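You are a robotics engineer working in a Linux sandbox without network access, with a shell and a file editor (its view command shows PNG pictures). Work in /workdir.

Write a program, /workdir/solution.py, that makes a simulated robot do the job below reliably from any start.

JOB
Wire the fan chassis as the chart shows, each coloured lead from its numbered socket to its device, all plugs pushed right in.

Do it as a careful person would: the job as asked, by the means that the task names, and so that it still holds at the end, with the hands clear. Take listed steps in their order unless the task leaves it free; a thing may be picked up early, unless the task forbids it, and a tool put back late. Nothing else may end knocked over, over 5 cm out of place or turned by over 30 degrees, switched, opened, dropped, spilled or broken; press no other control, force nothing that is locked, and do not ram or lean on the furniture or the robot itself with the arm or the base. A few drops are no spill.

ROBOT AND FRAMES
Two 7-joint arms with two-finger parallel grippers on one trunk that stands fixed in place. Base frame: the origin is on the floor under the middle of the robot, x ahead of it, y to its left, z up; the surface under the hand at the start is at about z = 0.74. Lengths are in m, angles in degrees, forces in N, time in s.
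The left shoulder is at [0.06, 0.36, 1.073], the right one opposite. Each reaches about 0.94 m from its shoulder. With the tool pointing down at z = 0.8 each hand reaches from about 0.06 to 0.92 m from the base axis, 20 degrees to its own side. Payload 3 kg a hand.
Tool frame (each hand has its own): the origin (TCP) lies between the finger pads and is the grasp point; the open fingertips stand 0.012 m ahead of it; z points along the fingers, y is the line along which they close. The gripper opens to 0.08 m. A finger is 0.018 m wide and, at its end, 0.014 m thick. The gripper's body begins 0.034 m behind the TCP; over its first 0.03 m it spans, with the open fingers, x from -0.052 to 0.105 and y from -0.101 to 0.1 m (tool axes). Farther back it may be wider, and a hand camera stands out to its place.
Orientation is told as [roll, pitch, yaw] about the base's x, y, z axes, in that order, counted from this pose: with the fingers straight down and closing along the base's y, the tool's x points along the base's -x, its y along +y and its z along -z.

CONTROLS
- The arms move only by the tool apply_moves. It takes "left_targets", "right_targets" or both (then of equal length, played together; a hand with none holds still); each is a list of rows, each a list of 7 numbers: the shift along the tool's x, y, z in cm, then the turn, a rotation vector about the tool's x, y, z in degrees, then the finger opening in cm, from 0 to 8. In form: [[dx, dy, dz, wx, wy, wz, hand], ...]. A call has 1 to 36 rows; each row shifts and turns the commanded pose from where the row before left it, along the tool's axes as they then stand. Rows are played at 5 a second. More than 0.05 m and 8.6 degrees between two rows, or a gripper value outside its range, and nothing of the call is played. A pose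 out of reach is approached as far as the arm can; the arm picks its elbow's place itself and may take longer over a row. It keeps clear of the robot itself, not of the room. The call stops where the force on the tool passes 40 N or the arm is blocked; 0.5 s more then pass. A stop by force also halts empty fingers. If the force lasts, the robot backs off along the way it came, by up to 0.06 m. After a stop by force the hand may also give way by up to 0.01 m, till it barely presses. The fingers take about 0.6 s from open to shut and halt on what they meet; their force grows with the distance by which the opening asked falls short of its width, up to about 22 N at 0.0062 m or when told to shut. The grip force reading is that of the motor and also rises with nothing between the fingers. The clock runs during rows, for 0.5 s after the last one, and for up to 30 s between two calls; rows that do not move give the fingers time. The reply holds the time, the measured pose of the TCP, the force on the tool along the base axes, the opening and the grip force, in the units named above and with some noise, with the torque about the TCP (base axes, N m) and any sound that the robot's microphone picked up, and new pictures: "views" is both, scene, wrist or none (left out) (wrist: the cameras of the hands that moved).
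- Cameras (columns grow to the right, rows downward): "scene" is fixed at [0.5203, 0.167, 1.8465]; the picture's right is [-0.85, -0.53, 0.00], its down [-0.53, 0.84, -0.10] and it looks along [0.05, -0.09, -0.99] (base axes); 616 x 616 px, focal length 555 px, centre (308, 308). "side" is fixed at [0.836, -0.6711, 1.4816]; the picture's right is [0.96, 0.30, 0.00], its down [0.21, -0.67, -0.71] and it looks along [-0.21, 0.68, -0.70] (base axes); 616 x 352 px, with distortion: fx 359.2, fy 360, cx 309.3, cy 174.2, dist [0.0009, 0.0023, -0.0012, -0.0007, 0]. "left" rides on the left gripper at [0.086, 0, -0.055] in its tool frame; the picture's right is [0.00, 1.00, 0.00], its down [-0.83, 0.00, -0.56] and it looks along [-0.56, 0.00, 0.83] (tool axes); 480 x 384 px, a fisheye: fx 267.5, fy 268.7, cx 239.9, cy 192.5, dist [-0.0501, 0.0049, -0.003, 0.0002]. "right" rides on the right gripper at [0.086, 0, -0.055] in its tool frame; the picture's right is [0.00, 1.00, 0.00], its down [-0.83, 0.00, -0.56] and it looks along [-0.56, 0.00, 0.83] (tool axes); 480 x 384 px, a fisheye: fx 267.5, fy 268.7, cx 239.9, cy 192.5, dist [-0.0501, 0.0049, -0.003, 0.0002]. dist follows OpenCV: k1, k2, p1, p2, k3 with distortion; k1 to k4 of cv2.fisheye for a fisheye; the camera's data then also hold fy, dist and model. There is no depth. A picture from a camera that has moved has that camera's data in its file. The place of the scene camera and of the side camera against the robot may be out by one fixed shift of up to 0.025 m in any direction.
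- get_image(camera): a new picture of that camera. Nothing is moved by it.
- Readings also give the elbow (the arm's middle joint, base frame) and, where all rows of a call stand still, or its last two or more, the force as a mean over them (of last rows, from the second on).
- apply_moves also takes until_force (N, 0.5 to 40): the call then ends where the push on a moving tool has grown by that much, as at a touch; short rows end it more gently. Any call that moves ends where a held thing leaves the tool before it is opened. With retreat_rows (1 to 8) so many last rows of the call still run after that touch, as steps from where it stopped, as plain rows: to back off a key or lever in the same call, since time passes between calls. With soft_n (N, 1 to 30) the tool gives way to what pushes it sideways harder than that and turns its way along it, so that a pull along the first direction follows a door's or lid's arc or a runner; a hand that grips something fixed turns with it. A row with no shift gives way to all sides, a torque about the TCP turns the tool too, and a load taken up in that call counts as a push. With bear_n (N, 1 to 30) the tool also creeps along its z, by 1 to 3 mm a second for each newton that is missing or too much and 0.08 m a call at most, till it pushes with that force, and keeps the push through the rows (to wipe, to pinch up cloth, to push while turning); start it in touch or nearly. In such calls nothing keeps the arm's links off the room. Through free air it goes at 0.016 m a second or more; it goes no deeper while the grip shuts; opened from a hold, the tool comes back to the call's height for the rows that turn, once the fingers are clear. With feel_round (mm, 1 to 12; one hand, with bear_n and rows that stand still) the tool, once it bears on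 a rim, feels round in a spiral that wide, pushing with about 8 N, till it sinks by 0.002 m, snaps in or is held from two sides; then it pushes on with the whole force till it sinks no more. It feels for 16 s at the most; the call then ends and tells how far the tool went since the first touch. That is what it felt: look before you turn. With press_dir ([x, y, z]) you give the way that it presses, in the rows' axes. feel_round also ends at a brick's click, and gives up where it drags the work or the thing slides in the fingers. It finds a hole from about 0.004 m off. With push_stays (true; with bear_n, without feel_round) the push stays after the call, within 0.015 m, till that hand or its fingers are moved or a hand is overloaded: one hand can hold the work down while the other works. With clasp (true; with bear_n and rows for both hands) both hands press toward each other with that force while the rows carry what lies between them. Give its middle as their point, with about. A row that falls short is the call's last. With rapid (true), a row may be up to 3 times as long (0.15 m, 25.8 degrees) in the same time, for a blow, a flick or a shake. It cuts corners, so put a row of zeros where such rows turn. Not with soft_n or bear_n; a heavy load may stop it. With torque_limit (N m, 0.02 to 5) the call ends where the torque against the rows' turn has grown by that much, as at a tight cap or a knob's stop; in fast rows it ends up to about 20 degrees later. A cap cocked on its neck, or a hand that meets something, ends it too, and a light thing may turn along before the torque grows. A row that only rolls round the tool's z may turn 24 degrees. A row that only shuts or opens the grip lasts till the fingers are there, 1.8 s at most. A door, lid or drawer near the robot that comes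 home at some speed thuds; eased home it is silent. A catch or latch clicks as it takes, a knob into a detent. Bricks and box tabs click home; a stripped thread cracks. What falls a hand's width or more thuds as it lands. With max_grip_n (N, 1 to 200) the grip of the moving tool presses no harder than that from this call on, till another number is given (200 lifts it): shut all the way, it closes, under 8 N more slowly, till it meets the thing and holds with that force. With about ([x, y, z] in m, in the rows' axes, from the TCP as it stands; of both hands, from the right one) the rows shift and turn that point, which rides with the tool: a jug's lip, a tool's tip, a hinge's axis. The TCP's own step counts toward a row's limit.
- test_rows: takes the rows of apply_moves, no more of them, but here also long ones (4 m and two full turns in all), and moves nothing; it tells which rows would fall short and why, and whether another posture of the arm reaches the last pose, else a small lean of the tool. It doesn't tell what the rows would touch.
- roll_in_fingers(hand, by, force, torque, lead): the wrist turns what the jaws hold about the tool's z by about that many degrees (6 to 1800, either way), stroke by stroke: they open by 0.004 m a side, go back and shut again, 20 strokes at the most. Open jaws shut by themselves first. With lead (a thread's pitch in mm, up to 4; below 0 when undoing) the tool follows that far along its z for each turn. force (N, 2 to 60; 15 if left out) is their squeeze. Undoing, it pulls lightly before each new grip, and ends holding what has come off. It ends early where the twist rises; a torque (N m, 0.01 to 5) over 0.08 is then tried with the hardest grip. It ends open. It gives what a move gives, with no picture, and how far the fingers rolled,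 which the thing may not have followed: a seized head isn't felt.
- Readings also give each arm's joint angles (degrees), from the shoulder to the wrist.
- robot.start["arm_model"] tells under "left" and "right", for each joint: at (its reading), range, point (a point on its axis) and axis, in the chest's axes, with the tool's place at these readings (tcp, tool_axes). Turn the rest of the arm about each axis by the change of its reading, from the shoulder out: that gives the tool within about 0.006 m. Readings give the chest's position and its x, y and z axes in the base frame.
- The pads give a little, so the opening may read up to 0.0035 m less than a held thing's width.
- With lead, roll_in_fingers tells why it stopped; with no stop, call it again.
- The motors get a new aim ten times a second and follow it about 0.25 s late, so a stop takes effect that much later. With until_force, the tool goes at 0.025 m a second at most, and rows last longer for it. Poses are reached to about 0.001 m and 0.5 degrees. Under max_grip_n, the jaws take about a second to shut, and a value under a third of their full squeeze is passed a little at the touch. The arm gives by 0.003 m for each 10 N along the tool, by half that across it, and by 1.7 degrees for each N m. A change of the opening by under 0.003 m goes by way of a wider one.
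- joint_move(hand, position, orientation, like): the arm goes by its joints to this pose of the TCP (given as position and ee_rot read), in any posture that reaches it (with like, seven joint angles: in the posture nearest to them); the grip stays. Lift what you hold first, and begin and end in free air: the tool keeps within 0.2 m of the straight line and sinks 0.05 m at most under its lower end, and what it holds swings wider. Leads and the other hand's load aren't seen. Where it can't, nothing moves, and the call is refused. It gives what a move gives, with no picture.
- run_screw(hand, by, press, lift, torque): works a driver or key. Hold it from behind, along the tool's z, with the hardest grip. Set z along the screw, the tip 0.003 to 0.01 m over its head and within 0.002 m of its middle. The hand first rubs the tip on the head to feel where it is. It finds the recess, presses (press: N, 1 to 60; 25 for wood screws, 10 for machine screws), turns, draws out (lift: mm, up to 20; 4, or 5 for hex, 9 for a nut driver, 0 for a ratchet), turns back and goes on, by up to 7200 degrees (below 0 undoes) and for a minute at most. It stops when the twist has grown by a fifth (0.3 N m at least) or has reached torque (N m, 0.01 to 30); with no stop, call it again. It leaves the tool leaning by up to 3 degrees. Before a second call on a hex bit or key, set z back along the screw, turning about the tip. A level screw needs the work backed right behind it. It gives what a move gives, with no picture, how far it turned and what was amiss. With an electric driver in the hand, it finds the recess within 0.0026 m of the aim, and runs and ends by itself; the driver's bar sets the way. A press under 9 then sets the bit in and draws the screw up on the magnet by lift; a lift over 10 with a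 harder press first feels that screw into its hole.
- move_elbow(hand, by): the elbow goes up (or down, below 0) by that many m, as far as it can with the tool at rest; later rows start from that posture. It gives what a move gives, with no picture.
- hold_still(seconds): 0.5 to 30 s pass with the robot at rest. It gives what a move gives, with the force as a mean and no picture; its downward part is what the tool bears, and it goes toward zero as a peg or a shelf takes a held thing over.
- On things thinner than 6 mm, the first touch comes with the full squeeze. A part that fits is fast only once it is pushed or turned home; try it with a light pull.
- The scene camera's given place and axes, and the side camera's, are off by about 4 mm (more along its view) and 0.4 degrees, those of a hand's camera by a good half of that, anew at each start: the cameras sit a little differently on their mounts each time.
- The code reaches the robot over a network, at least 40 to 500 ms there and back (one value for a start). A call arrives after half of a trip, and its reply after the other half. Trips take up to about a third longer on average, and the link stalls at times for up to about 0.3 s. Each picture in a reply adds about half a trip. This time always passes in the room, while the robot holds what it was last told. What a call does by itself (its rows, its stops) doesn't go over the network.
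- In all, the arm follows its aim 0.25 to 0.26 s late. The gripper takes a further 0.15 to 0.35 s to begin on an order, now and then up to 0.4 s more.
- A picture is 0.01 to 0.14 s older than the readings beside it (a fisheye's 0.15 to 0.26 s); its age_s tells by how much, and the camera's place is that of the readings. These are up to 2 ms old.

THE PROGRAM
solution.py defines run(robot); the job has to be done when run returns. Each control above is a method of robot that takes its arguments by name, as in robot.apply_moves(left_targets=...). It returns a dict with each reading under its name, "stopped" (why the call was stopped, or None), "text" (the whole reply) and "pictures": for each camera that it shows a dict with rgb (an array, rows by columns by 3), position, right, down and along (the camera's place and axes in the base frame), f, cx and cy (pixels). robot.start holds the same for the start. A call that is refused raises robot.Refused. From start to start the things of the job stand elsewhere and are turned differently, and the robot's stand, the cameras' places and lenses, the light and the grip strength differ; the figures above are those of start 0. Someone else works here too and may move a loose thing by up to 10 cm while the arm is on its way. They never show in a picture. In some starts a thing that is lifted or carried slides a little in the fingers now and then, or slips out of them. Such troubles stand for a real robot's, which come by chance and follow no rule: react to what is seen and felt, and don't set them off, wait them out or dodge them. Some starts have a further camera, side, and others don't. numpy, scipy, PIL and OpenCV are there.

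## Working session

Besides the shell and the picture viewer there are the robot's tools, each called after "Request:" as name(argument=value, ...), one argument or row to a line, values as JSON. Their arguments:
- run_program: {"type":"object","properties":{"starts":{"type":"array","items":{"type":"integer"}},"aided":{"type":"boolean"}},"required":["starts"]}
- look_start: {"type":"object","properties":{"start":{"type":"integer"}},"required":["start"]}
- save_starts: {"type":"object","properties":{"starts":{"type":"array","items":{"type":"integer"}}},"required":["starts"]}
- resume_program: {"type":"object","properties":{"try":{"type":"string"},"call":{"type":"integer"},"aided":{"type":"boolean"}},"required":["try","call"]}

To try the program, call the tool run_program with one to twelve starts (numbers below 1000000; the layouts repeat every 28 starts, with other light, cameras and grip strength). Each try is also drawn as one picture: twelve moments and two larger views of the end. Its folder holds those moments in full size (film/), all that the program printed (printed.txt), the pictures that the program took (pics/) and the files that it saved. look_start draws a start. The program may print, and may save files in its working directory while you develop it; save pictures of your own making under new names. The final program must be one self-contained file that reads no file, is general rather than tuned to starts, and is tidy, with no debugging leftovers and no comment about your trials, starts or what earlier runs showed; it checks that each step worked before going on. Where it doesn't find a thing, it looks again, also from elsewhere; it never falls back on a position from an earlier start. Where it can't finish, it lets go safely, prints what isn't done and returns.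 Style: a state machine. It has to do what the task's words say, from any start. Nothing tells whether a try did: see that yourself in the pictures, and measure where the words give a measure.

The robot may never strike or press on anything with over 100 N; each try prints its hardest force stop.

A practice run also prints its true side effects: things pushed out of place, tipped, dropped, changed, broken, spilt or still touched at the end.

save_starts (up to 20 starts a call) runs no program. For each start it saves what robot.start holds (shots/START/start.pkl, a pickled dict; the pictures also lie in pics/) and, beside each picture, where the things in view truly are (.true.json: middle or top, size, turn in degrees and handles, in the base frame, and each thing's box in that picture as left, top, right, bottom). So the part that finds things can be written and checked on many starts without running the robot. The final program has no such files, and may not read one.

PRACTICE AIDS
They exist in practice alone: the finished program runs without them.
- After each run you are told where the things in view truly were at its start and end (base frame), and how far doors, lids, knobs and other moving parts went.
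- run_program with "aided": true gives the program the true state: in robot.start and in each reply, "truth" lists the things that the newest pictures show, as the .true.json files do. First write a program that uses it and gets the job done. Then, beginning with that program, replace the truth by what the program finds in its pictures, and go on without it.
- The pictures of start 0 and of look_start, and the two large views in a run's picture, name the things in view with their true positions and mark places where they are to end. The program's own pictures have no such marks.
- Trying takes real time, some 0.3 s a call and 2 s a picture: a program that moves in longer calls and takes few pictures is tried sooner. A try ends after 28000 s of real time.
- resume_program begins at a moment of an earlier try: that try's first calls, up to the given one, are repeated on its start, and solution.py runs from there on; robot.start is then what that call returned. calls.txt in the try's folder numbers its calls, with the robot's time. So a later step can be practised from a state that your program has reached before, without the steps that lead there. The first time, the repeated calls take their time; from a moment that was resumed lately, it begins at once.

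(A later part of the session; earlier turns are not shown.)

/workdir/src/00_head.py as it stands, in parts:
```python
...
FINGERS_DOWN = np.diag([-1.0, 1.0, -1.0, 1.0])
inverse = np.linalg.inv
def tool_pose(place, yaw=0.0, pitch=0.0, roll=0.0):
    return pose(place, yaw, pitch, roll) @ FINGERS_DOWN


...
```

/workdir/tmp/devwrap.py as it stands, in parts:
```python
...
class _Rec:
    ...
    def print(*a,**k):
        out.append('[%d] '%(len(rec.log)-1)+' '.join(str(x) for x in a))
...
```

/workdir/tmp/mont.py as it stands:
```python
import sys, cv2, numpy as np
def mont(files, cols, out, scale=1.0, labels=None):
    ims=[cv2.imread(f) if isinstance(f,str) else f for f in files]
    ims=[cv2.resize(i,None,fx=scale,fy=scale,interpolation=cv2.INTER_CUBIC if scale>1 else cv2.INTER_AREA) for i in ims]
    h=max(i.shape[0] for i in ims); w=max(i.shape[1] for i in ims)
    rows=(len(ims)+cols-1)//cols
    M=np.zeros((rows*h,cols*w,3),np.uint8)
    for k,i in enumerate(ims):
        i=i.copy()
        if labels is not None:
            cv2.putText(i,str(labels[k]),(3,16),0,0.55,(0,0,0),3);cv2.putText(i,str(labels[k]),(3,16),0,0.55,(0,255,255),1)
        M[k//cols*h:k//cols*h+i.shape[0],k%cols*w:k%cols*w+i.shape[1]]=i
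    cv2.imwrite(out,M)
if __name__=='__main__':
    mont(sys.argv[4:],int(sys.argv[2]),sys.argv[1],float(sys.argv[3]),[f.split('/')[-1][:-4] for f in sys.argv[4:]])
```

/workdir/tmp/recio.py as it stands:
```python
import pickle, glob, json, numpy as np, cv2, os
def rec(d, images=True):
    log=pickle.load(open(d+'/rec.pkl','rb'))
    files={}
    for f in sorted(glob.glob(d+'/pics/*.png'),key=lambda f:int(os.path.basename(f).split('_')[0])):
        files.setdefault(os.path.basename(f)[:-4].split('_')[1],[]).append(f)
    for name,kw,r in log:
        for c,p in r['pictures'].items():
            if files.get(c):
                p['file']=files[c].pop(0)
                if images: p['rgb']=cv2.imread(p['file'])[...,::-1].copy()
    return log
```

```bash
cd /workdir; grep -v " survey \| choose " runs/013_start0/log.txt | cut -c1-150 | head -75
```

```text
[3] 8s(0) approach blue 17,-3,77->FAN A left p0 r0 s0 b2 y4.5 h0 cost 0.2 err -0.7,0.6,-0.0 -1 t90
[7] 17s(0) take w 14.7 tip -4.3,0.0,-5.4 p -2 sh 1.00 F 0,-0,-0 err -0.2,-0.0,-0.7 1 t91
[9] 24s(0) aim w 14.7 tip -4.3,0.0,-5.4 p -2 sh 1.00 F 0,0,-0 dc 1.8,1.2 err -0.1,-0.3,-1.1 0 t89
[20] 42s(0) enter -8.1,0.1,-0.0! -7.0,-0.0,0.4! -10.6,-1.0,-1.1! -10.4,1.1,0.6! -10.2,-0.6,0.2! 
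[21] 44s(0) aim w 14.7 tip -4.1,0.0,-5.5 p -0 sh 1.00 F -0,0,0 dc -0.8,0.2 err -0.3,0.0,-0.9 0 t88
[27] 55s(0) enter -8.4,-0.0,-0.2! -9.2,-0.1,0.4! -6.2,0.3,0.4! 
[28] 58s(0) push_home -0.4,0.4,0.2!  snap
[33] 72s(0) approach blue 18,2,-92->2 left p6 r0 s0 b2 y4.5 h1 cost 0.9 err -2.0,0.1,-0.0 -1 t90
[37] 80s(0) take w 14.6 tip -3.4,-0.0,-0.4 p 6 sh 1.00 F -0,1,-0 err -0.2,0.2,-0.8 -1 t90
[39] 85s(0) aim w 14.6 tip -3.7,-0.0,-0.5 p 7 sh 1.00 F -0,0,-0 dc 1.3,1.5 err -0.3,-0.4,-0.7 0 t90
[50] 104s(0) enter -8.5,0.6,-0.4! -10.9,-0.3,2.2! -10.5,-0.2,-1.3! -7.2,0.4,-0.4! -10.6,-2.2,-0.3! 
[51] 105s(0) aim w 14.6 tip -3.9,-0.0,-0.5 p 6 sh 1.00 F -0,0,-0 dc -0.1,0.0 err 0.2,0.1,-0.4 -0 t90
[62] 124s(0) enter -8.9,0.1,-0.1! -8.5,0.2,0.3! -10.0,-0.1,0.4! -8.5,0.6,0.3! -9.6,-1.2,0.3! 
[63] 125s(0) aim w 14.6 tip -3.6,-0.0,-0.6 p 8 sh 1.00 F -0,-0,0 dc 0.3,0.2 err -0.3,0.1,-0.4 1 t88
[65] 132s(1) lay_down 12,10,-85
[70] 148s(1) approach blue 12,9,-48->2 left p6 r0 s0 b2 y4.5 h0 cost 1.5 err -1.4,-0.5,-0.0 -0 t88
[74] 156s(0) take w 13.9 tip -4.8,-0.0,-3.4 p 6 sh 1.00 F -0,0,-0 err -0.2,-0.2,-0.9 -0 t89
[76] 161s(0) aim w 13.9 tip -4.8,-0.0,-3.5 p 6 sh 1.00 F 0,-0,-0 dc 0.8,1.6 err 0.1,0.3,-0.9 0 t89
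[87] 179s(0) enter -8.9,0.1,-0.2! -10.3,-0.7,1.4! -10.6,0.4,-1.3! -9.3,1.4,-1.0! -10.4,-1.0,0.4! 
[88] 180s(0) aim w 13.9 tip -5.2,-0.0,-3.3 p 4 sh 1.00 F -0,0,0 dc 0.4,0.2 err 0.3,0.3,-0.3 -0 t91
[90] 185s(0) enter -6.3,0.2,0.3! 
[91] 188s(0) push_home -1.1,0.0,0.1!  snap
[96] 202s(0) approach red 22,-1,-105->1 left p6 r0 s0 b2 y4.5 h1 cost 0.6 err -1.3,0.2,-0.0 -1 t90
[100] 210s(0) take w 14.3 tip -2.7,-0.0,-0.1 p 6 sh 1.00 F -0,0,0 err -0.8,-0.3,0.5 0 t90
[102] 216s(0) aim w 14.3 tip -2.7,-0.0,-0.1 p 6 sh 1.00 F 0,-0,-0 dc 1.0,0.9 err -1.0,0.2,0.2 0 t90
[113] 234s(0) enter -11.2,1.7,-0.2! -11.6,-0.3,0.6! -11.3,-0.2,-2.1! -9.6,1.0,1.0! -11.5,-2.6,-0.2! 
[114] 235s(0) aim w 14.3 tip -2.3,-0.0,-0.1 p 8 sh 1.00 F -0,-0,-0 dc 1.0,0.1 err -0.9,-0.3,0.4 1 t88
[125] 251s(0) enter -12.8,-1.3,0.3! -10.0,0.7,1.4! -12.5,-1.4,-0.2! -12.7,3.4,-0.5! -12.8,-3.2,0.6! 
[126] 253s(0) aim w 14.3 tip -1.6,-0.0,-0.1 p 10 sh 1.00 F -0,0,-0 dc -0.5,-0.1 err -1.6,0.0,0.1 1 t87
[128] 261s(3) lay_down 12,10,-85
[133] 277s(0) approach black 16,6,-88->FAN B right p6 r0 s15 b2 y4.5 h0 cost 0.6 err -0.3,-1.0,-0.0 1 t90
[137] 286s(0) take w 14.6 tip -1.3,0.0,-3.4 p 6 sh 0.86 F -0,-0,-0 err -0.7,-0.5,0.5 -0 t91
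[139] 293s(0) aim w 14.5 tip -1.2,-0.1,-3.4 p 5 sh 1.00 F -0,-0,-0 dc 1.2,1.5 err -0.4,-0.1,-0.4 -1 t91
[150] 311s(0) enter -7.6,-0.3,-0.2! -7.4,-0.0,1.0! -11.5,0.1,-0.0! -11.9,2.4,-0.9! -11.7,-2.6,0.2! 
[151] 312s(0) aim w 14.5 tip -0.9,-0.1,-3.4 p 7 sh 1.00 F -0,0,-0 dc 0.3,-0.4 err -0.9,-0.4,0.2 -0 t89
[162] 330s(0) enter -7.5,0.3,0.1! -11.9,-0.0,0.6! -11.5,0.0,-0.4! -11.1,1.6,-0.2! -10.8,-0.1,-0.1! 
[163] 332s(0) aim w 14.5 tip -0.9,-0.1,-3.4 p 7 sh 1.00 F -0,0,0 dc -0.1,0.1 err -0.8,0.3,0.1 0 t90
[165] 339s(1) lay_down 12,-30,-85
[170] 354s(0) approach red 17,10,69->24 V left p6 r0 s0 b2 y4.5 h0 cost 0.0 err -0.8,0.4,-0.0 0 t90
[174] 362s(0) take w 14.6 tip -2.7,0.0,-4.2 p 6 sh 1.00 F -0,0,0 err -0.4,0.2,0.2 -1 t90
[176] 367s(0) aim w 14.6 tip -2.7,0.0,-4.2 p 6 sh 1.00 F 0,-0,-0 dc 2.1,0.8 err -0.6,0.2,0.0 -1 t90
[187] 384s(0) enter -10.5,-0.4,-0.0! -8.2,0.2,1.1! -12.2,-0.2,-1.8! -11.9,1.4,-1.5! -11.8,-0.8,0.9! 
[188] 386s(0) aim w 14.5 tip -2.6,0.0,-4.3 p 8 sh 1.00 F 0,0,-0 dc 0.2,-0.2 err -1.3,-0.4,-0.2 -1 t88
[199] 402s(0) enter -12.1,0.1,0.0! -10.9,0.2,0.0! -11.0,-0.0,-0.3! -12.0,0.5,-0.5! -11.7,-0.5,-0.4! 
[200] 404s(0) aim w 14.5 tip -2.4,0.0,-4.3 p 7 sh 1.00 F -0,0,0 dc 1.3,0.1 err -1.1,-0.1,0.2 0 t90
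[202] 411s(1) lay_down 12,32,85
[207] 427s(1) approach red 10,4,-52->1 left p6 r0 s15 b2 y4.5 h0 cost 1.9 err 0.1,-0.8,-1.0 0 t85
[211] 436s(0) take w 14.6 tip -2.6,0.0,-2.5 p 7 sh 1.00 F -0,0,0 err 0.7,-0.4,-0.7 -1 t87
[213] 439s(0) aim w 14.5 tip -2.6,0.0,-2.7 p 9 sh 1.00 F 0,0,-0 dc 0.7,1.2 err 0.2,-0.5,-0.8 -0 t88
[224] 458s(0) enter -9.3,0.2,0.3! -9.1,-0.7,1.1! -9.8,-0.5,-2.3! -9.3,1.2,0.9! -9.7,-0.9,1.0! 
[225] 459s(0) aim w 14.5 tip -1.9,0.0,-2.7 p 12 sh 1.00 F -0,0,0 dc 0.8,0.0 err -0.1,-0.4,-0.1 -0 t87
[236] 477s(0) enter -7.7,0.3,0.3! -10.9,-0.2,1.5! -10.9,-0.5,-1.6! -10.7,1.8,1.5! -11.0,-2.2,-0.7! 
[237] 478s(0) aim w 14.5 tip -2.1,0.0,-2.7 p 12 sh 1.00 F -0,0,0 dc 0.2,-0.1 err 0.7,-0.1,0.1 -1 t85
[239] 488s(3) lay_down 17,20,-85
[244] 508s(0) approach white 13,-14,47->3 left p6 r0 s0 b2 y4.5 h1 cost 0.6 err -1.2,-0.0,0.0 0 t90
[248] 517s(0) take w 14.4 tip -3.9,0.0,-1.3 p -6 sh 0.93 F -0,0,0 err 0.5,0.3,-0.4 -1 t100
[250] 523s(0) aim w 14.4 tip -3.9,0.0,-1.7 p -4 sh 1.00 F 0,-0,0 dc 0.8,1.5 err 0.2,0.3,0.0 -0 t89
[258] 537s(0) enter -9.8,0.0,-0.2! -10.0,0.4,1.1! -9.7,-0.5,0.3! -5.8,-0.0,0.1! 
[259] 540s(0) push_home -0.1,0.1,0.1!  snap
[264] 554s(0) approach white 19,-24,-106->TEMP left p14 r0 s0 b2 y4.5 h1 cost 1.0 err 0.8,-0.7,-2.0 1 t77
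[268] 562s(0) take w 14.3 tip -1.1,-0.0,-1.1 p 26 sh 1.00 F -0,1,0 err 0.0,0.1,-0.1 -1 t77
[270] 568s(0) aim w 14.2 tip -1.4,-0.0,-1.2 p 27 sh 0.93 F -0,-0,-0 dc 0.8,1.9 err 0.3,-0.4,-0.5 -0 t89
[274] 576s(0) enter -8.8,-0.2,-0.5! -5.4,-0.0,0.5! 
[275] 579s(0) push_home 0.5,-0.6,0.4!  snap
[280] 599s(1) approach black 18,-19,-107->FAN B right p6 r0 s30 b2 y4.5 h1 cost 2.5 err 0.7,1.4,-1.0 0 t96
[284] 609s(0) take w 14.4 tip 0.2,-0.0,-1.4 p 1 sh 0.93 F 0,-0,0 err 0.2,0.5,-1.4 0 t95
[286] 614s(0) aim w 14.4 tip 0.5,0.0,-1.5 p 1 sh 1.00 F 0,-0,-0 dc 0.6,1.4 err -0.1,-0.3,-0.9 1 t90
[292] 625s(0) enter -8.9,0.3,-0.5! -6.6,-0.0,-0.0! -6.0,0.3,-0.0! 
[293] 628s(0) push_home -0.1,0.0,-0.1!  snap
[298] 641s(0) approach black 16,-4,91->5 right p22 r0 s0 b2 y4.5 h0 cost 0.5 err -0.3,-0.6,-0.0 0 t90
[302] 649s(0) take w 14.1 tip -2.7,-0.0,-2.1 p 22 sh 1.00 F 0,-0,0 err -1.2,-0.4,-0.1 0 t90
[304] 656s(0) aim w 14.1 tip -2.7,-0.0,-2.0 p 22 sh 1.00 F -0,-0,-0 dc 0.8,0.9 err -0.8,0.2,-0.1 -0 t90
[308] 664s(0) enter -6.9,0.0,-0.5! -6.3,0.1,0.7! 
[309] 667s(0) push_home -1.1,0.3,0.4!  snap
[314] 682s(1) approach yellow 8,-0,-106->LAMP left p28 r15 s15 b2 y4.5 h0 cost 4.2 err -2.2,-0.2,-0.0 0 t90
```

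```bash
cd /workdir && grep -v " survey \| choose \| enter \| aim " runs/013_start0/log.txt | cut -c1-140 | tail -n +32; echo; grep -v " survey \| choose \| enter \| aim " runs/013_start16/log.txt | cut -c1-140; grep -c UNSEEN runs/013*/log.txt
```

```text
[302] 649s(0) take w 14.1 tip -2.7,-0.0,-2.1 p 22 sh 1.00 F 0,-0,0 err -1.2,-0.4,-0.1 0 t90
[309] 667s(0) push_home -1.1,0.3,0.4!  snap
[314] 682s(1) approach yellow 8,-0,-106->LAMP left p28 r15 s15 b2 y4.5 h0 cost 4.2 err -2.2,-0.2,-0.0 0 t90
[318] 691s(0) take w 13.9 tip -1.5,0.1,5.9 p 26 sh 1.00 F -0,0,0 err -3.0,-0.2,0.2 1 t91
[320] 697s(0) lay_down 17,-10,-85
[325] 714s(0) approach yellow 17,-10,-88->LAMP right p6 r0 s15 b2 y4.5 h0 cost 0.6 err -1.3,-0.6,-0.0 1 t90
[329] 722s(0) take w 14.5 tip 0.1,0.0,-3.3 p 6 sh 1.00 F -0,-0,0 err -0.9,0.3,-0.1 -0 t90
[340] 744s(0) push_home -0.4,1.6,-0.7!  snap
[345] 755s(0) approach yellow 13,5,87->4 left p6 r0 s-15 b2 y4.5 h1 cost 0.6 err -1.4,0.1,-0.0 0 t90
[349] 764s(0) take w 14.0 tip -4.8,0.0,-1.7 p 5 sh 1.00 F -0,0,0 err 0.4,0.2,-1.4 -1 t90
[355] 778s(0) push_home -3.0,-0.5,-0.6! -0.4,-0.5,-0.6!  snap
[360] 794s(1) approach red 17,21,-60->1 left p6 r0 s0 b2 y4.5 h0 cost 3.0 err -0.9,0.2,-0.0 0 t90
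[364] 803s(0) take w 14.5 tip -1.3,0.0,-2.6 p 6 sh 1.00 F -0,-0,0 err 0.6,0.8,-0.6 0 t90
[392] 858s(4) lay_down 16,8,-55
[397] 877s(2) approach red 16,8,-47->1 left p6 r0 s180 b2 y4.5 h0 cost 3.1 err -0.8,0.0,-0.0 -0 t90
[401] 887s(0) take w 14.5 tip -2.0,0.0,-4.1 p 6 sh -1.00 F -0,-0,-0 err 0.0,-0.6,-0.7 1 t90
[403] 893s(1) lay_down 13,2,-55
[408] 915s(2) approach red 13,2,-56->1 left p6 r0 s180 b2 y4.5 h1 cost 3.4 err -0.3,0.2,-0.0 -0 t89
[412] 925s(0) take w 14.5 tip -2.0,0.0,-1.4 p 6 sh -1.00 F -0,0,0 err 0.1,-0.3,-2.3 -0 t90
[414] 930s(1) lay_down 16,0,-55
[419] 949s(0) approach red 10,24,46->24 V left p6 r0 s0 b2 y4.5 h0 cost 1.5 err -0.9,0.2,-0.0 -1 t90
[423] 958s(0) take w 14.2 tip -2.5,0.0,-1.1 p 5 sh 1.00 F 0,-0,-0 err -0.8,-0.2,-0.2 0 t90
[451] 1006s(1) lay_down 12,8,56
[456] 1026s(2) approach red 11,8,11->24 V left p6 r0 s-15 b2 y4.5 h1 cost 3.7 err -0.3,0.1,-0.0 -3 t90
[460] 1040s(0) take w 14.1 tip -4.1,0.0,1.6 p 6 sh 1.00 F -0,0,0 err -0.4,0.2,-0.2 1 t90
[488] 1090s(1) lay_down 16,13,55
[493] 1108s(1) approach red 16,13,38->24 V left p6 r0 s180 b2 y4.5 h1 cost 3.5 err 0.7,-0.7,-0.0 -2 t90
[497] 1118s(0) take w 14.3 tip -2.0,0.0,-1.4 p 6 sh -1.00 F -0,0,0 err 0.5,-0.5,-1.1 1 t91
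[499] 1124s(2) lay_down 15,8,85
[501] 1128s(0) let_go  thud
[504] 1144s(2) approach red 14,10,30->24 V left p6 r0 s180 b2 y4.5 h1 cost 3.6 err -0.1,0.1,-0.0 -2 t90
[508] 1154s(0) take w 14.6 tip -2.0,0.0,-1.4 p 6 sh -1.00 F -0,-0,0 err -0.7,-0.0,-1.6 0 t91
[510] 1160s(2) lay_down 13,5,85
[515] 1178s(1) approach red 13,7,42->24 V left p6 r0 s180 b2 y4.5 h1 cost 3.4 err -0.7,0.2,-0.0 -0 t90
[519] 1187s(0) take w 14.5 tip -2.0,0.0,-0.5 p 6 sh -1.00 F 0,0,0 err -1.3,-0.2,0.3 -0 t90
[521] 1194s(2) lay_down 17,10,85
[529] 1223s(0) rake .
[536] 1248s(0) rake .
[537] Not done: the red lead isn't right in socket 1.
[537] Not done: the red lead isn't right in socket 24 V.
[539] 1254s(0) finish .

[3] 8s(0) approach white 14,-4,79->3 right p6 r0 s0 b2 y4.5 h0 cost 0.1 err -0.3,-0.1,0.0 -0 t90
[7] 15s(0) take w 14.2 tip -4.1,0.0,-4.3 p 5 sh 0.93 F 0,0,0 err -0.4,0.3,-0.6 0 t90
[13] 28s(0) push_home -2.7,0.3,-0.3! -0.2,0.3,-0.5!  snap
[18] 39s(0) approach white 19,-23,-104->TEMP right p6 r0 s15 b2 y4.5 h0 cost 0.3 err -1.4,-0.0,0.0 -0 t90
[22] 47s(0) take w 14.4 tip -6.5,-0.0,-3.1 p 7 sh 1.00 F -0,0,0 err -0.3,-0.5,-0.6 -1 t88
[28] 60s(0) push_home -2.4,0.3,-0.0! -0.2,0.3,0.1!  snap
[33] 70s(0) approach black 13,7,-94->FAN B right p0 r0 s15 b2 y4.5 h0 cost 0.6 err -1.7,-0.8,-0.0 1 t90
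[37] 78s(0) take w 14.3 tip 2.4,0.0,-4.5 p -0 sh 0.93 F 0,-0,0 err -1.0,0.5,-0.0 -0 t90
[65] 126s(1) lay_down 16,-35,-85
[70] 138s(0) approach black 16,-3,86->5 right p6 r0 s0 b2 y4.5 h0 cost 0.1 err -1.2,-0.3,0.0 0 t90
[74] 146s(0) take w 14.4 tip -5.5,0.0,-4.1 p 6 sh 0.79 F -0,-0,-0 err 0.2,-0.5,-0.9 1 t89
[79] 157s(0) push_home 0.0,0.2,-0.4!  snap
[87] 175s(0) rake .
[94] 199s(0) rake .
[101] 219s(0) rake .
[105] 229s(0) approach yellow 7,6,-94->LAMP right p6 r12 s30 b2 y4.5 h0 cost 1.8 err -0.9,-1.1,-0.0 0 t90
[109] 237s(0) take w 13.8 tip -1.7,0.1,0.8 p 6 sh 1.00 F -0,-0,0 err -3.1,0.5,0.9 0 t90
[137] 279s(1) lay_down 12,-17,-85
[142] 293s(0) approach red 13,13,-115->1 left p6 r0 s0 b2 y4.5 h0 cost 0.0 err -1.7,-0.2,-0.0 -0 t90
[146] 300s(0) take w 14.2 tip -5.3,-0.0,-4.2 p 6 sh 1.00 F 0,0,-0 err -0.4,0.4,-0.5 -1 t90
[151] 312s(0) push_home -0.2,-0.4,-1.0!  snap
[156] 322s(0) approach red 12,31,78->24 V left p6 r0 s0 b2 y4.5 h0 cost 0.0 err -0.9,-0.0,-0.0 -1 t90
[160] 329s(0) take w 14.5 tip -5.4,0.0,-4.0 p 2 sh 1.00 F -0,0,0 err 1.9,-0.3,-2.0 1 t92
[171] 349s(0) push_home 1.5,0.9,-1.1  snap
[176] 360s(1) approach yellow 11,-19,-56->LAMP right p6 r0 s0 b2 y4.5 h0 cost 1.6 err -1.1,-0.6,-1.0 0 t85
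[180] 368s(0) take w 14.5 tip -5.8,0.1,-4.5 p 9 sh 1.00 F -0,-0,0 err 1.4,-0.5,-1.4 0 t85
[185] 378s(0) push_home 1.2,0.1,-1.2!  snap
[190] 389s(0) approach yellow 13,5,79->4 right p6 r0 s0 b2 y4.5 h0 cost 0.2 err -6.1,0.2,-0.0 0 t90
[194] 396s(0) take w 14.2 tip -5.1,0.0,-4.1 p 6 sh 0.93 F -0,0,-0 err -0.6,0.5,-1.0 0 t89
[219] 436s(0) push_home 0.0,-0.7,0.1!  snap
[224] 448s(0) approach blue 20,3,96->FAN A left p0 r0 s-30 b2 y4.5 h0 cost 0.8 err -1.1,0.8,-0.0 -2 t90
[228] 455s(0) take w 14.3 tip -8.7,0.0,-3.4 p -0 sh 1.00 F -0,0,0 err -0.3,-0.4,-1.0 -1 t90
[256] 500s(1) lay_down 14,18,55
[261] 511s(1) approach black 16,-28,-84->FAN B right p6 r0 s0 b2 y4.5 h0 cost 1.5 err -1.4,-0.8,-0.0 2 t90
[265] 519s(0) take w 14.3 tip -3.2,0.0,-4.0 p 6 sh 0.86 F -0,-0,1 err -0.3,-0.0,-0.3 -0 t89
[270] 531s(0) push_home -1.5,0.1,-0.0!  snap
[275] 542s(0) approach blue 14,-6,-22->2 left p6 r0 s0 b2 y4.5 h0 cost 0.1 err 0.6,-0.3,0.0 -0 t90
[279] 549s(0) take w 14.1 tip -2.5,0.0,-4.1 p -4 sh 0.86 F 0,0,-0 err 1.2,-0.3,0.1 -0 t90
[296] 575s(0) push_home 1.1,-0.5,-0.5!  snap
[301] 596s(1) inspect TEMP:-1.4 5:-1.6 1:-1.6 24 V:-1.5 LAMP:-1.4 4:-1.3 FAN B:-1.8 2:-1.7
[304] 604s(1) approach blue 16,21,62->FAN A left p6 r0 s0 b2 y4.5 h0 cost 1.5 err -0.4,-0.3,-0.0 0 t90
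[308] 612s(0) take w 14.6 tip -1.7,-0.0,-3.9 p 5 sh 1.00 F -0,0,0 err 0.0,0.2,-0.8 -0 t90
[336] 656s(1) lay_down 12,18,55
[341] 669s(1) approach blue 12,18,35->FAN A left p6 r0 s0 b2 y4.5 h0 cost 3.0 err -1.2,-0.2,-0.0 -0 t90
[345] 677s(0) take w 14.5 tip -2.9,0.0,-2.9 p 5 sh 1.00 F 0,0,0 err -1.3,-0.2,0.2 1 t91
[373] 720s(1) lay_down 15,17,55
[378] 734s(1) approach blue 15,18,47->FAN A left p6 r0 s180 b2 y4.5 h0 cost 3.1 err -0.7,0.6,-0.0 0 t90
[382] 743s(0) take w 14.2 tip -2.0,0.0,-4.1 p 6 sh -1.00 F 0,0,0 err -1.1,0.4,-1.0 0 t90
[384] 748s(1) lay_down 15,15,85
[389] 763s(2) approach blue 15,16,49->FAN A left p6 r0 s180 b2 y4.5 h0 cost 3.0 err -0.0,-0.2,-0.0 1 t90
[393] 772s(0) take w 14.2 tip -2.0,0.0,-3.3 p 6 sh -1.00 F 0,0,0 err -0.8,-0.1,-0.8 0 t91
[395] 777s(1) lay_down 12,20,85
[400] 796s(1) approach blue 12,21,47->FAN A left p6 r0 s180 b2 y4.5 h0 cost 3.0 err -0.2,0.1,-0.0 0 t89
[404] 805s(0) take w 14.5 tip -2.0,0.0,-4.1 p 6 sh -1.00 F -0,0,0 err -1.5,-0.6,-1.0 1 t90
[406] 810s(1) lay_down 14,17,85
[408] 813s(0) let_go  thud
[411] 825s(2) approach blue 15,20,53->FAN A left p6 r0 s180 b2 y4.5 h0 cost 3.0 err -0.1,-0.3,-0.0 -1 t90
[415] 834s(0) take w 14.3 tip -2.0,0.0,-3.9 p 6 sh -1.00 F -0,0,0 err -0.0,-0.4,-0.4 0 t90
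[417] 839s(1) lay_down 14,18,85
[425] 868s(0) rake .
[429] 885s(1) approach blue 11,15,21->FAN A left p6 r0 s180 b2 y4.5 h1 cost 3.7 err 0.1,0.2,-0.0 -0 t90
[433] 894s(0) take w 14.3 tip -2.0,0.0,0.4 p 6 sh -1.00 F -0,0,0 err 1.0,-0.3,-1.6 0 t90
[435] 900s(1) lay_down 14,17,85
[437] Not done: the blue lead isn't right in socket FAN A.
[437] Not done: the white lead isn't right in socket 3.
[439] 906s(0) finish .
runs/013_start0/log.txt:1
runs/013_start16/log.txt:0
```

```bash
cd /workdir && grep -n "pop" runs/013_start16/log.txt | cut -c1-200; grep "^\[\(8[0-9]\|9[0-9]\|10[0-3]\|27[2-9]\|28[0-9]\)\]" runs/013_start16/log.txt | cut -c1-220; cat > tmp/c.py <<'E'
from dv import *
L=rec('runs/'+sys.argv[1],False); C=None
for i,(n,k,r) in enumerate(L):
    for s in r.get('states',[]): C=s['chassis']
    if int(sys.argv[2])<=i<=int(sys.argv[3]):
        for a in('left','right'):
            if a+'_targets' in k:
                T=inverse(C)@tool_pose(r[a+'_position'],*r[a+'_ee_rot'][::-1])@FINGERS_DOWN
                print(i,a[0],len(k[a+'_targets']),(1000*T[:3,3]+(0,0,40)).round(0),Rotation.from_matrix(T[:3,:3]).as_euler('xyz',degrees=True).round(0),'w%.1f'%(1000*r[a+'_grip_width']),np.array(r[a+'_wrist_force'])@C[:3,:3],(r['stopped'] or '')[:70],*[l for l in r['text'].split('\n') if l.startswith('heard')],*r['pictures'])
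E
python3 tmp/c.py 013_start16 404 408
cat > tmp/v.py <<'E'
from dv import *
L=rec('runs/'+sys.argv[1],False); fs=[];lb=[]
for a in sys.argv[3:]:
    i=int(a.rstrip('lr'))
    for c,p in L[i][2]['pictures'].items():
        if a[-1].isdigit() or c[0]==a[-1]: fs.append(p['file']); lb.append(f'{i}{c[0]}')
sc=float(sys.argv[2]); mont(fs,min(len(fs),int(3.01/sc)),'tmp/m.png',sc,lb)
E
python3 tmp/v.py 013_start16 1 273l 275 279 281 82l 103l
```

```text
104:[293] 569s(0) aim w 14.1 tip 0.2,0.0,-4.1 p 7 sh 1.00 F 0,-0,-0 dc -2.4,0.5 err 0.2,0.0,-0.7 0 t89 pop
[82] 162s(0) survey 728.2,52.3 6.29 red:8,44,91(2.0) red:7,12,-91(1.8) blu:15,-29,-79(2.0) blu:19,2,78(1.8) yel:7,6,-97(1.8) yel:4,38,85(1.8) bla:17,-31,-97(1.9) in 3
[82] 162s(1) choose black 17,-31,-97->FAN B right RAKE 18,-29,173 6.0,-0.1 cost 4.1 err 0.6,-1.2,-0.1 -4 t90
[87] 175s(0) rake .
[89] 183s(1) survey 728.4,52.6 6.25 red:8,44,91(2.0) red:7,12,-91(1.9) blu:19,2,78(1.9) blu:14,-29,-70(1.9) yel:4,38,85(1.9) yel:7,6,-97(1.9) bla:14,-31,-85(1.9) in 3
[89] 183s(1) choose black 14,-31,-85->FAN B right RAKE 17,-30,-150 4.9,3.5 cost 4.6 err -0.2,-1.8,-0.1 -2 t90
[94] 199s(0) rake .
[96] 207s(1) survey 727.7,52.2 6.30 red:8,44,92(2.0) red:7,12,-90(1.9) blu:19,2,79(1.9) blu:11,-27,-55(1.9) yel:7,6,-97(1.9) yel:4,38,84(1.9) bla:11,-30,-72(1.9) in 3
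[96] 207s(1) choose black 11,-30,-72->FAN B right RAKE 12,-23,18 -3.7,-1.6 cost 5.0 err -1.1,-0.9,-0.0 -3 t90
[101] 219s(0) rake .
[103] 224s(1) survey 728.1,52.1 6.26 red:8,44,91(2.0) red:7,12,-91(1.9) blu:19,2,80(1.9) blu:15,-29,-64(1.9) yel:7,6,-96(1.9) yel:4,38,86(1.9) bla:16,-30,-84(1.8) in 3
[103] 224s(1) choose yellow 7,6,-96->LAMP right p6 r12 s30 b2 y4.5 h0 cost 1.8 err -0.2,-2.0,-0.7 -2 t90
[273] 536s(0) survey 728.1,52.5 6.33 blu:14,-6,-25(1.8) blu:14,18,37(1.8) in 8
[273] 536s(1) choose blue 14,-6,-25->2 left p6 r0 s0 b2 y4.5 h0 cost 0.2 err -1.2,-1.0,-0.7 -3 t90
[275] 542s(0) approach blue 14,-6,-22->2 left p6 r0 s0 b2 y4.5 h0 cost 0.1 err 0.6,-0.3,0.0 -0 t90
[279] 549s(0) take w 14.1 tip -2.5,0.0,-4.1 p -4 sh 0.86 F 0,0,-0 err 1.2,-0.3,0.1 -0 t90
[281] 552s(0) aim w 14.1 tip -0.6,0.0,-4.2 p 6 sh 1.00 F -0,0,0 dc 3.1,0.1 err 0.4,-0.1,-0.0 0 t80
404 l 5 [-124.  205.   71.] [  -0.   -6. -133.] w14.5 [ 0.6 -0.4  0.3]  left
405 l 8 [-134.  175.   30.] [  0.  -6. -95.] w14.5 [ 0.6 -0.5 -0.2] 
406 l 6 [-136.  173.   14.] [  0.  -6. -95.] w14.5 [-0.4  0.1 -0.8] 
407 l 2 [-136.  173.   14.] [  0.  -6. -94.] w22.6 [-0.6 -0.6 -0.2] 
408 l 5 [-136.  175.  120.] [  0.  -6. -94.] w22.6 [ 0.5 -0.9 -0.5]  heard: thud
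```

View /workdir/tmp/m.png

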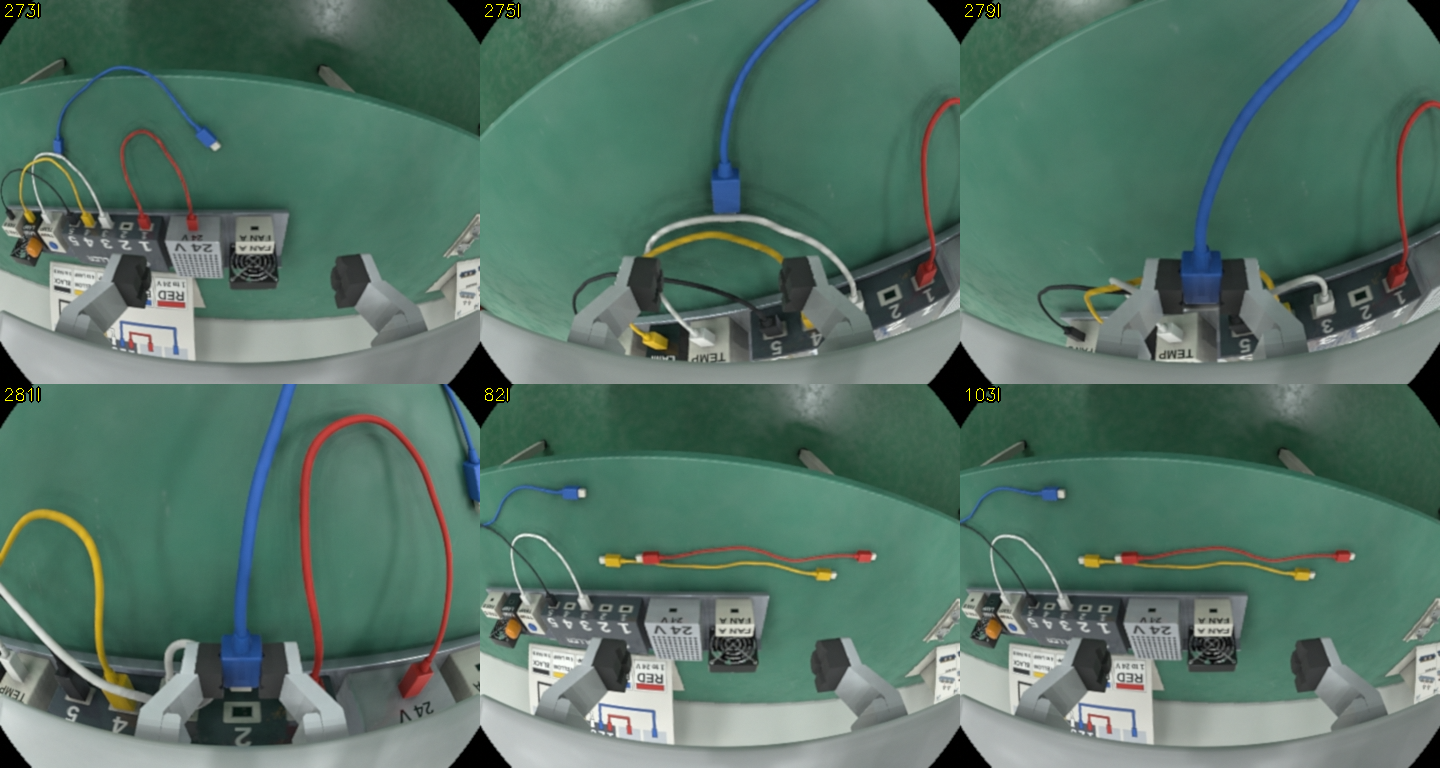

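```bash
cd /workdir && grep " survey \| choose " runs/013_start16/log.txt | tail -16 | cut -c1-150; python3 tmp/v.py 013_start16 1 300 302l 419l 427l 427r
```

```text
[302] 598s(2) choose blue 16,21,61->FAN A left p6 r0 s0 b2 y4.5 h0 cost 1.5 err -0.5,1.1,-0.1 -1 t90
[339] 662s(1) survey 728.9,51.4 6.18 blu:12,18,35(1.9) whi:5,3,96(1.4) in 8
[339] 662s(3) choose blue 12,18,35->FAN A left p6 r0 s0 b2 y4.5 h0 cost 3.0 err -1.4,-0.5,-1.0 0 t90
[376] 726s(0) survey 729.7,52.2 6.42 blu:15,18,48(2.0) whi:5,3,96(1.4) in 8
[376] 726s(2) choose blue 15,18,48->FAN A left p6 r0 s180 b2 y4.5 h0 cost 3.0 err -1.4,0.7,-0.8 1 t90
[387] 755s(1) survey 727.8,52.0 6.23 blu:15,15,48(1.9) whi:5,3,96(1.5) in 8
[387] 755s(2) choose blue 15,15,48->FAN A left p6 r0 s180 b2 y4.5 h0 cost 3.0 err -1.3,0.9,-0.5 0 t90
[398] 788s(1) survey 728.0,52.0 6.30 blu:12,21,46(1.7) whi:5,3,108(1.5) in 8
[398] 788s(2) choose blue 12,21,46->FAN A left p6 r0 s180 b2 y4.5 h0 cost 3.0 err -2.0,1.6,0.1 -1 t89
[409] 817s(1) survey 728.0,51.7 6.24 blu:15,20,53(1.6) whi:5,3,100(1.5) in 8
[409] 817s(2) choose blue 15,20,53->FAN A left p6 r0 s180 b2 y4.5 h0 cost 3.0 err -1.5,0.6,0.1 -0 t90
[420] 850s(1) survey 728.3,51.9 6.25 blu:14,18,46(1.9) whi:5,3,97(1.5) in 8
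[420] 850s(3) choose blue 14,18,46->FAN A left RAKE 16,18,136 3.2,-2.5 cost 4.1 err -1.3,1.1,-0.8 0 t90
[427] 876s(1) survey 728.5,52.5 6.33 blu:11,15,20(1.7) whi:5,2,104(1.6) in 8
[427] 876s(2) choose blue 11,15,20->FAN A left p6 r0 s180 b2 y4.5 h1 cost 3.7 err -1.4,0.3,-0.4 -2 t90
[437] 904s(0) survey 728.5,52.5 6.33 blu:11,15,21(1.7) whi:5,2,104(1.6) in 8
```

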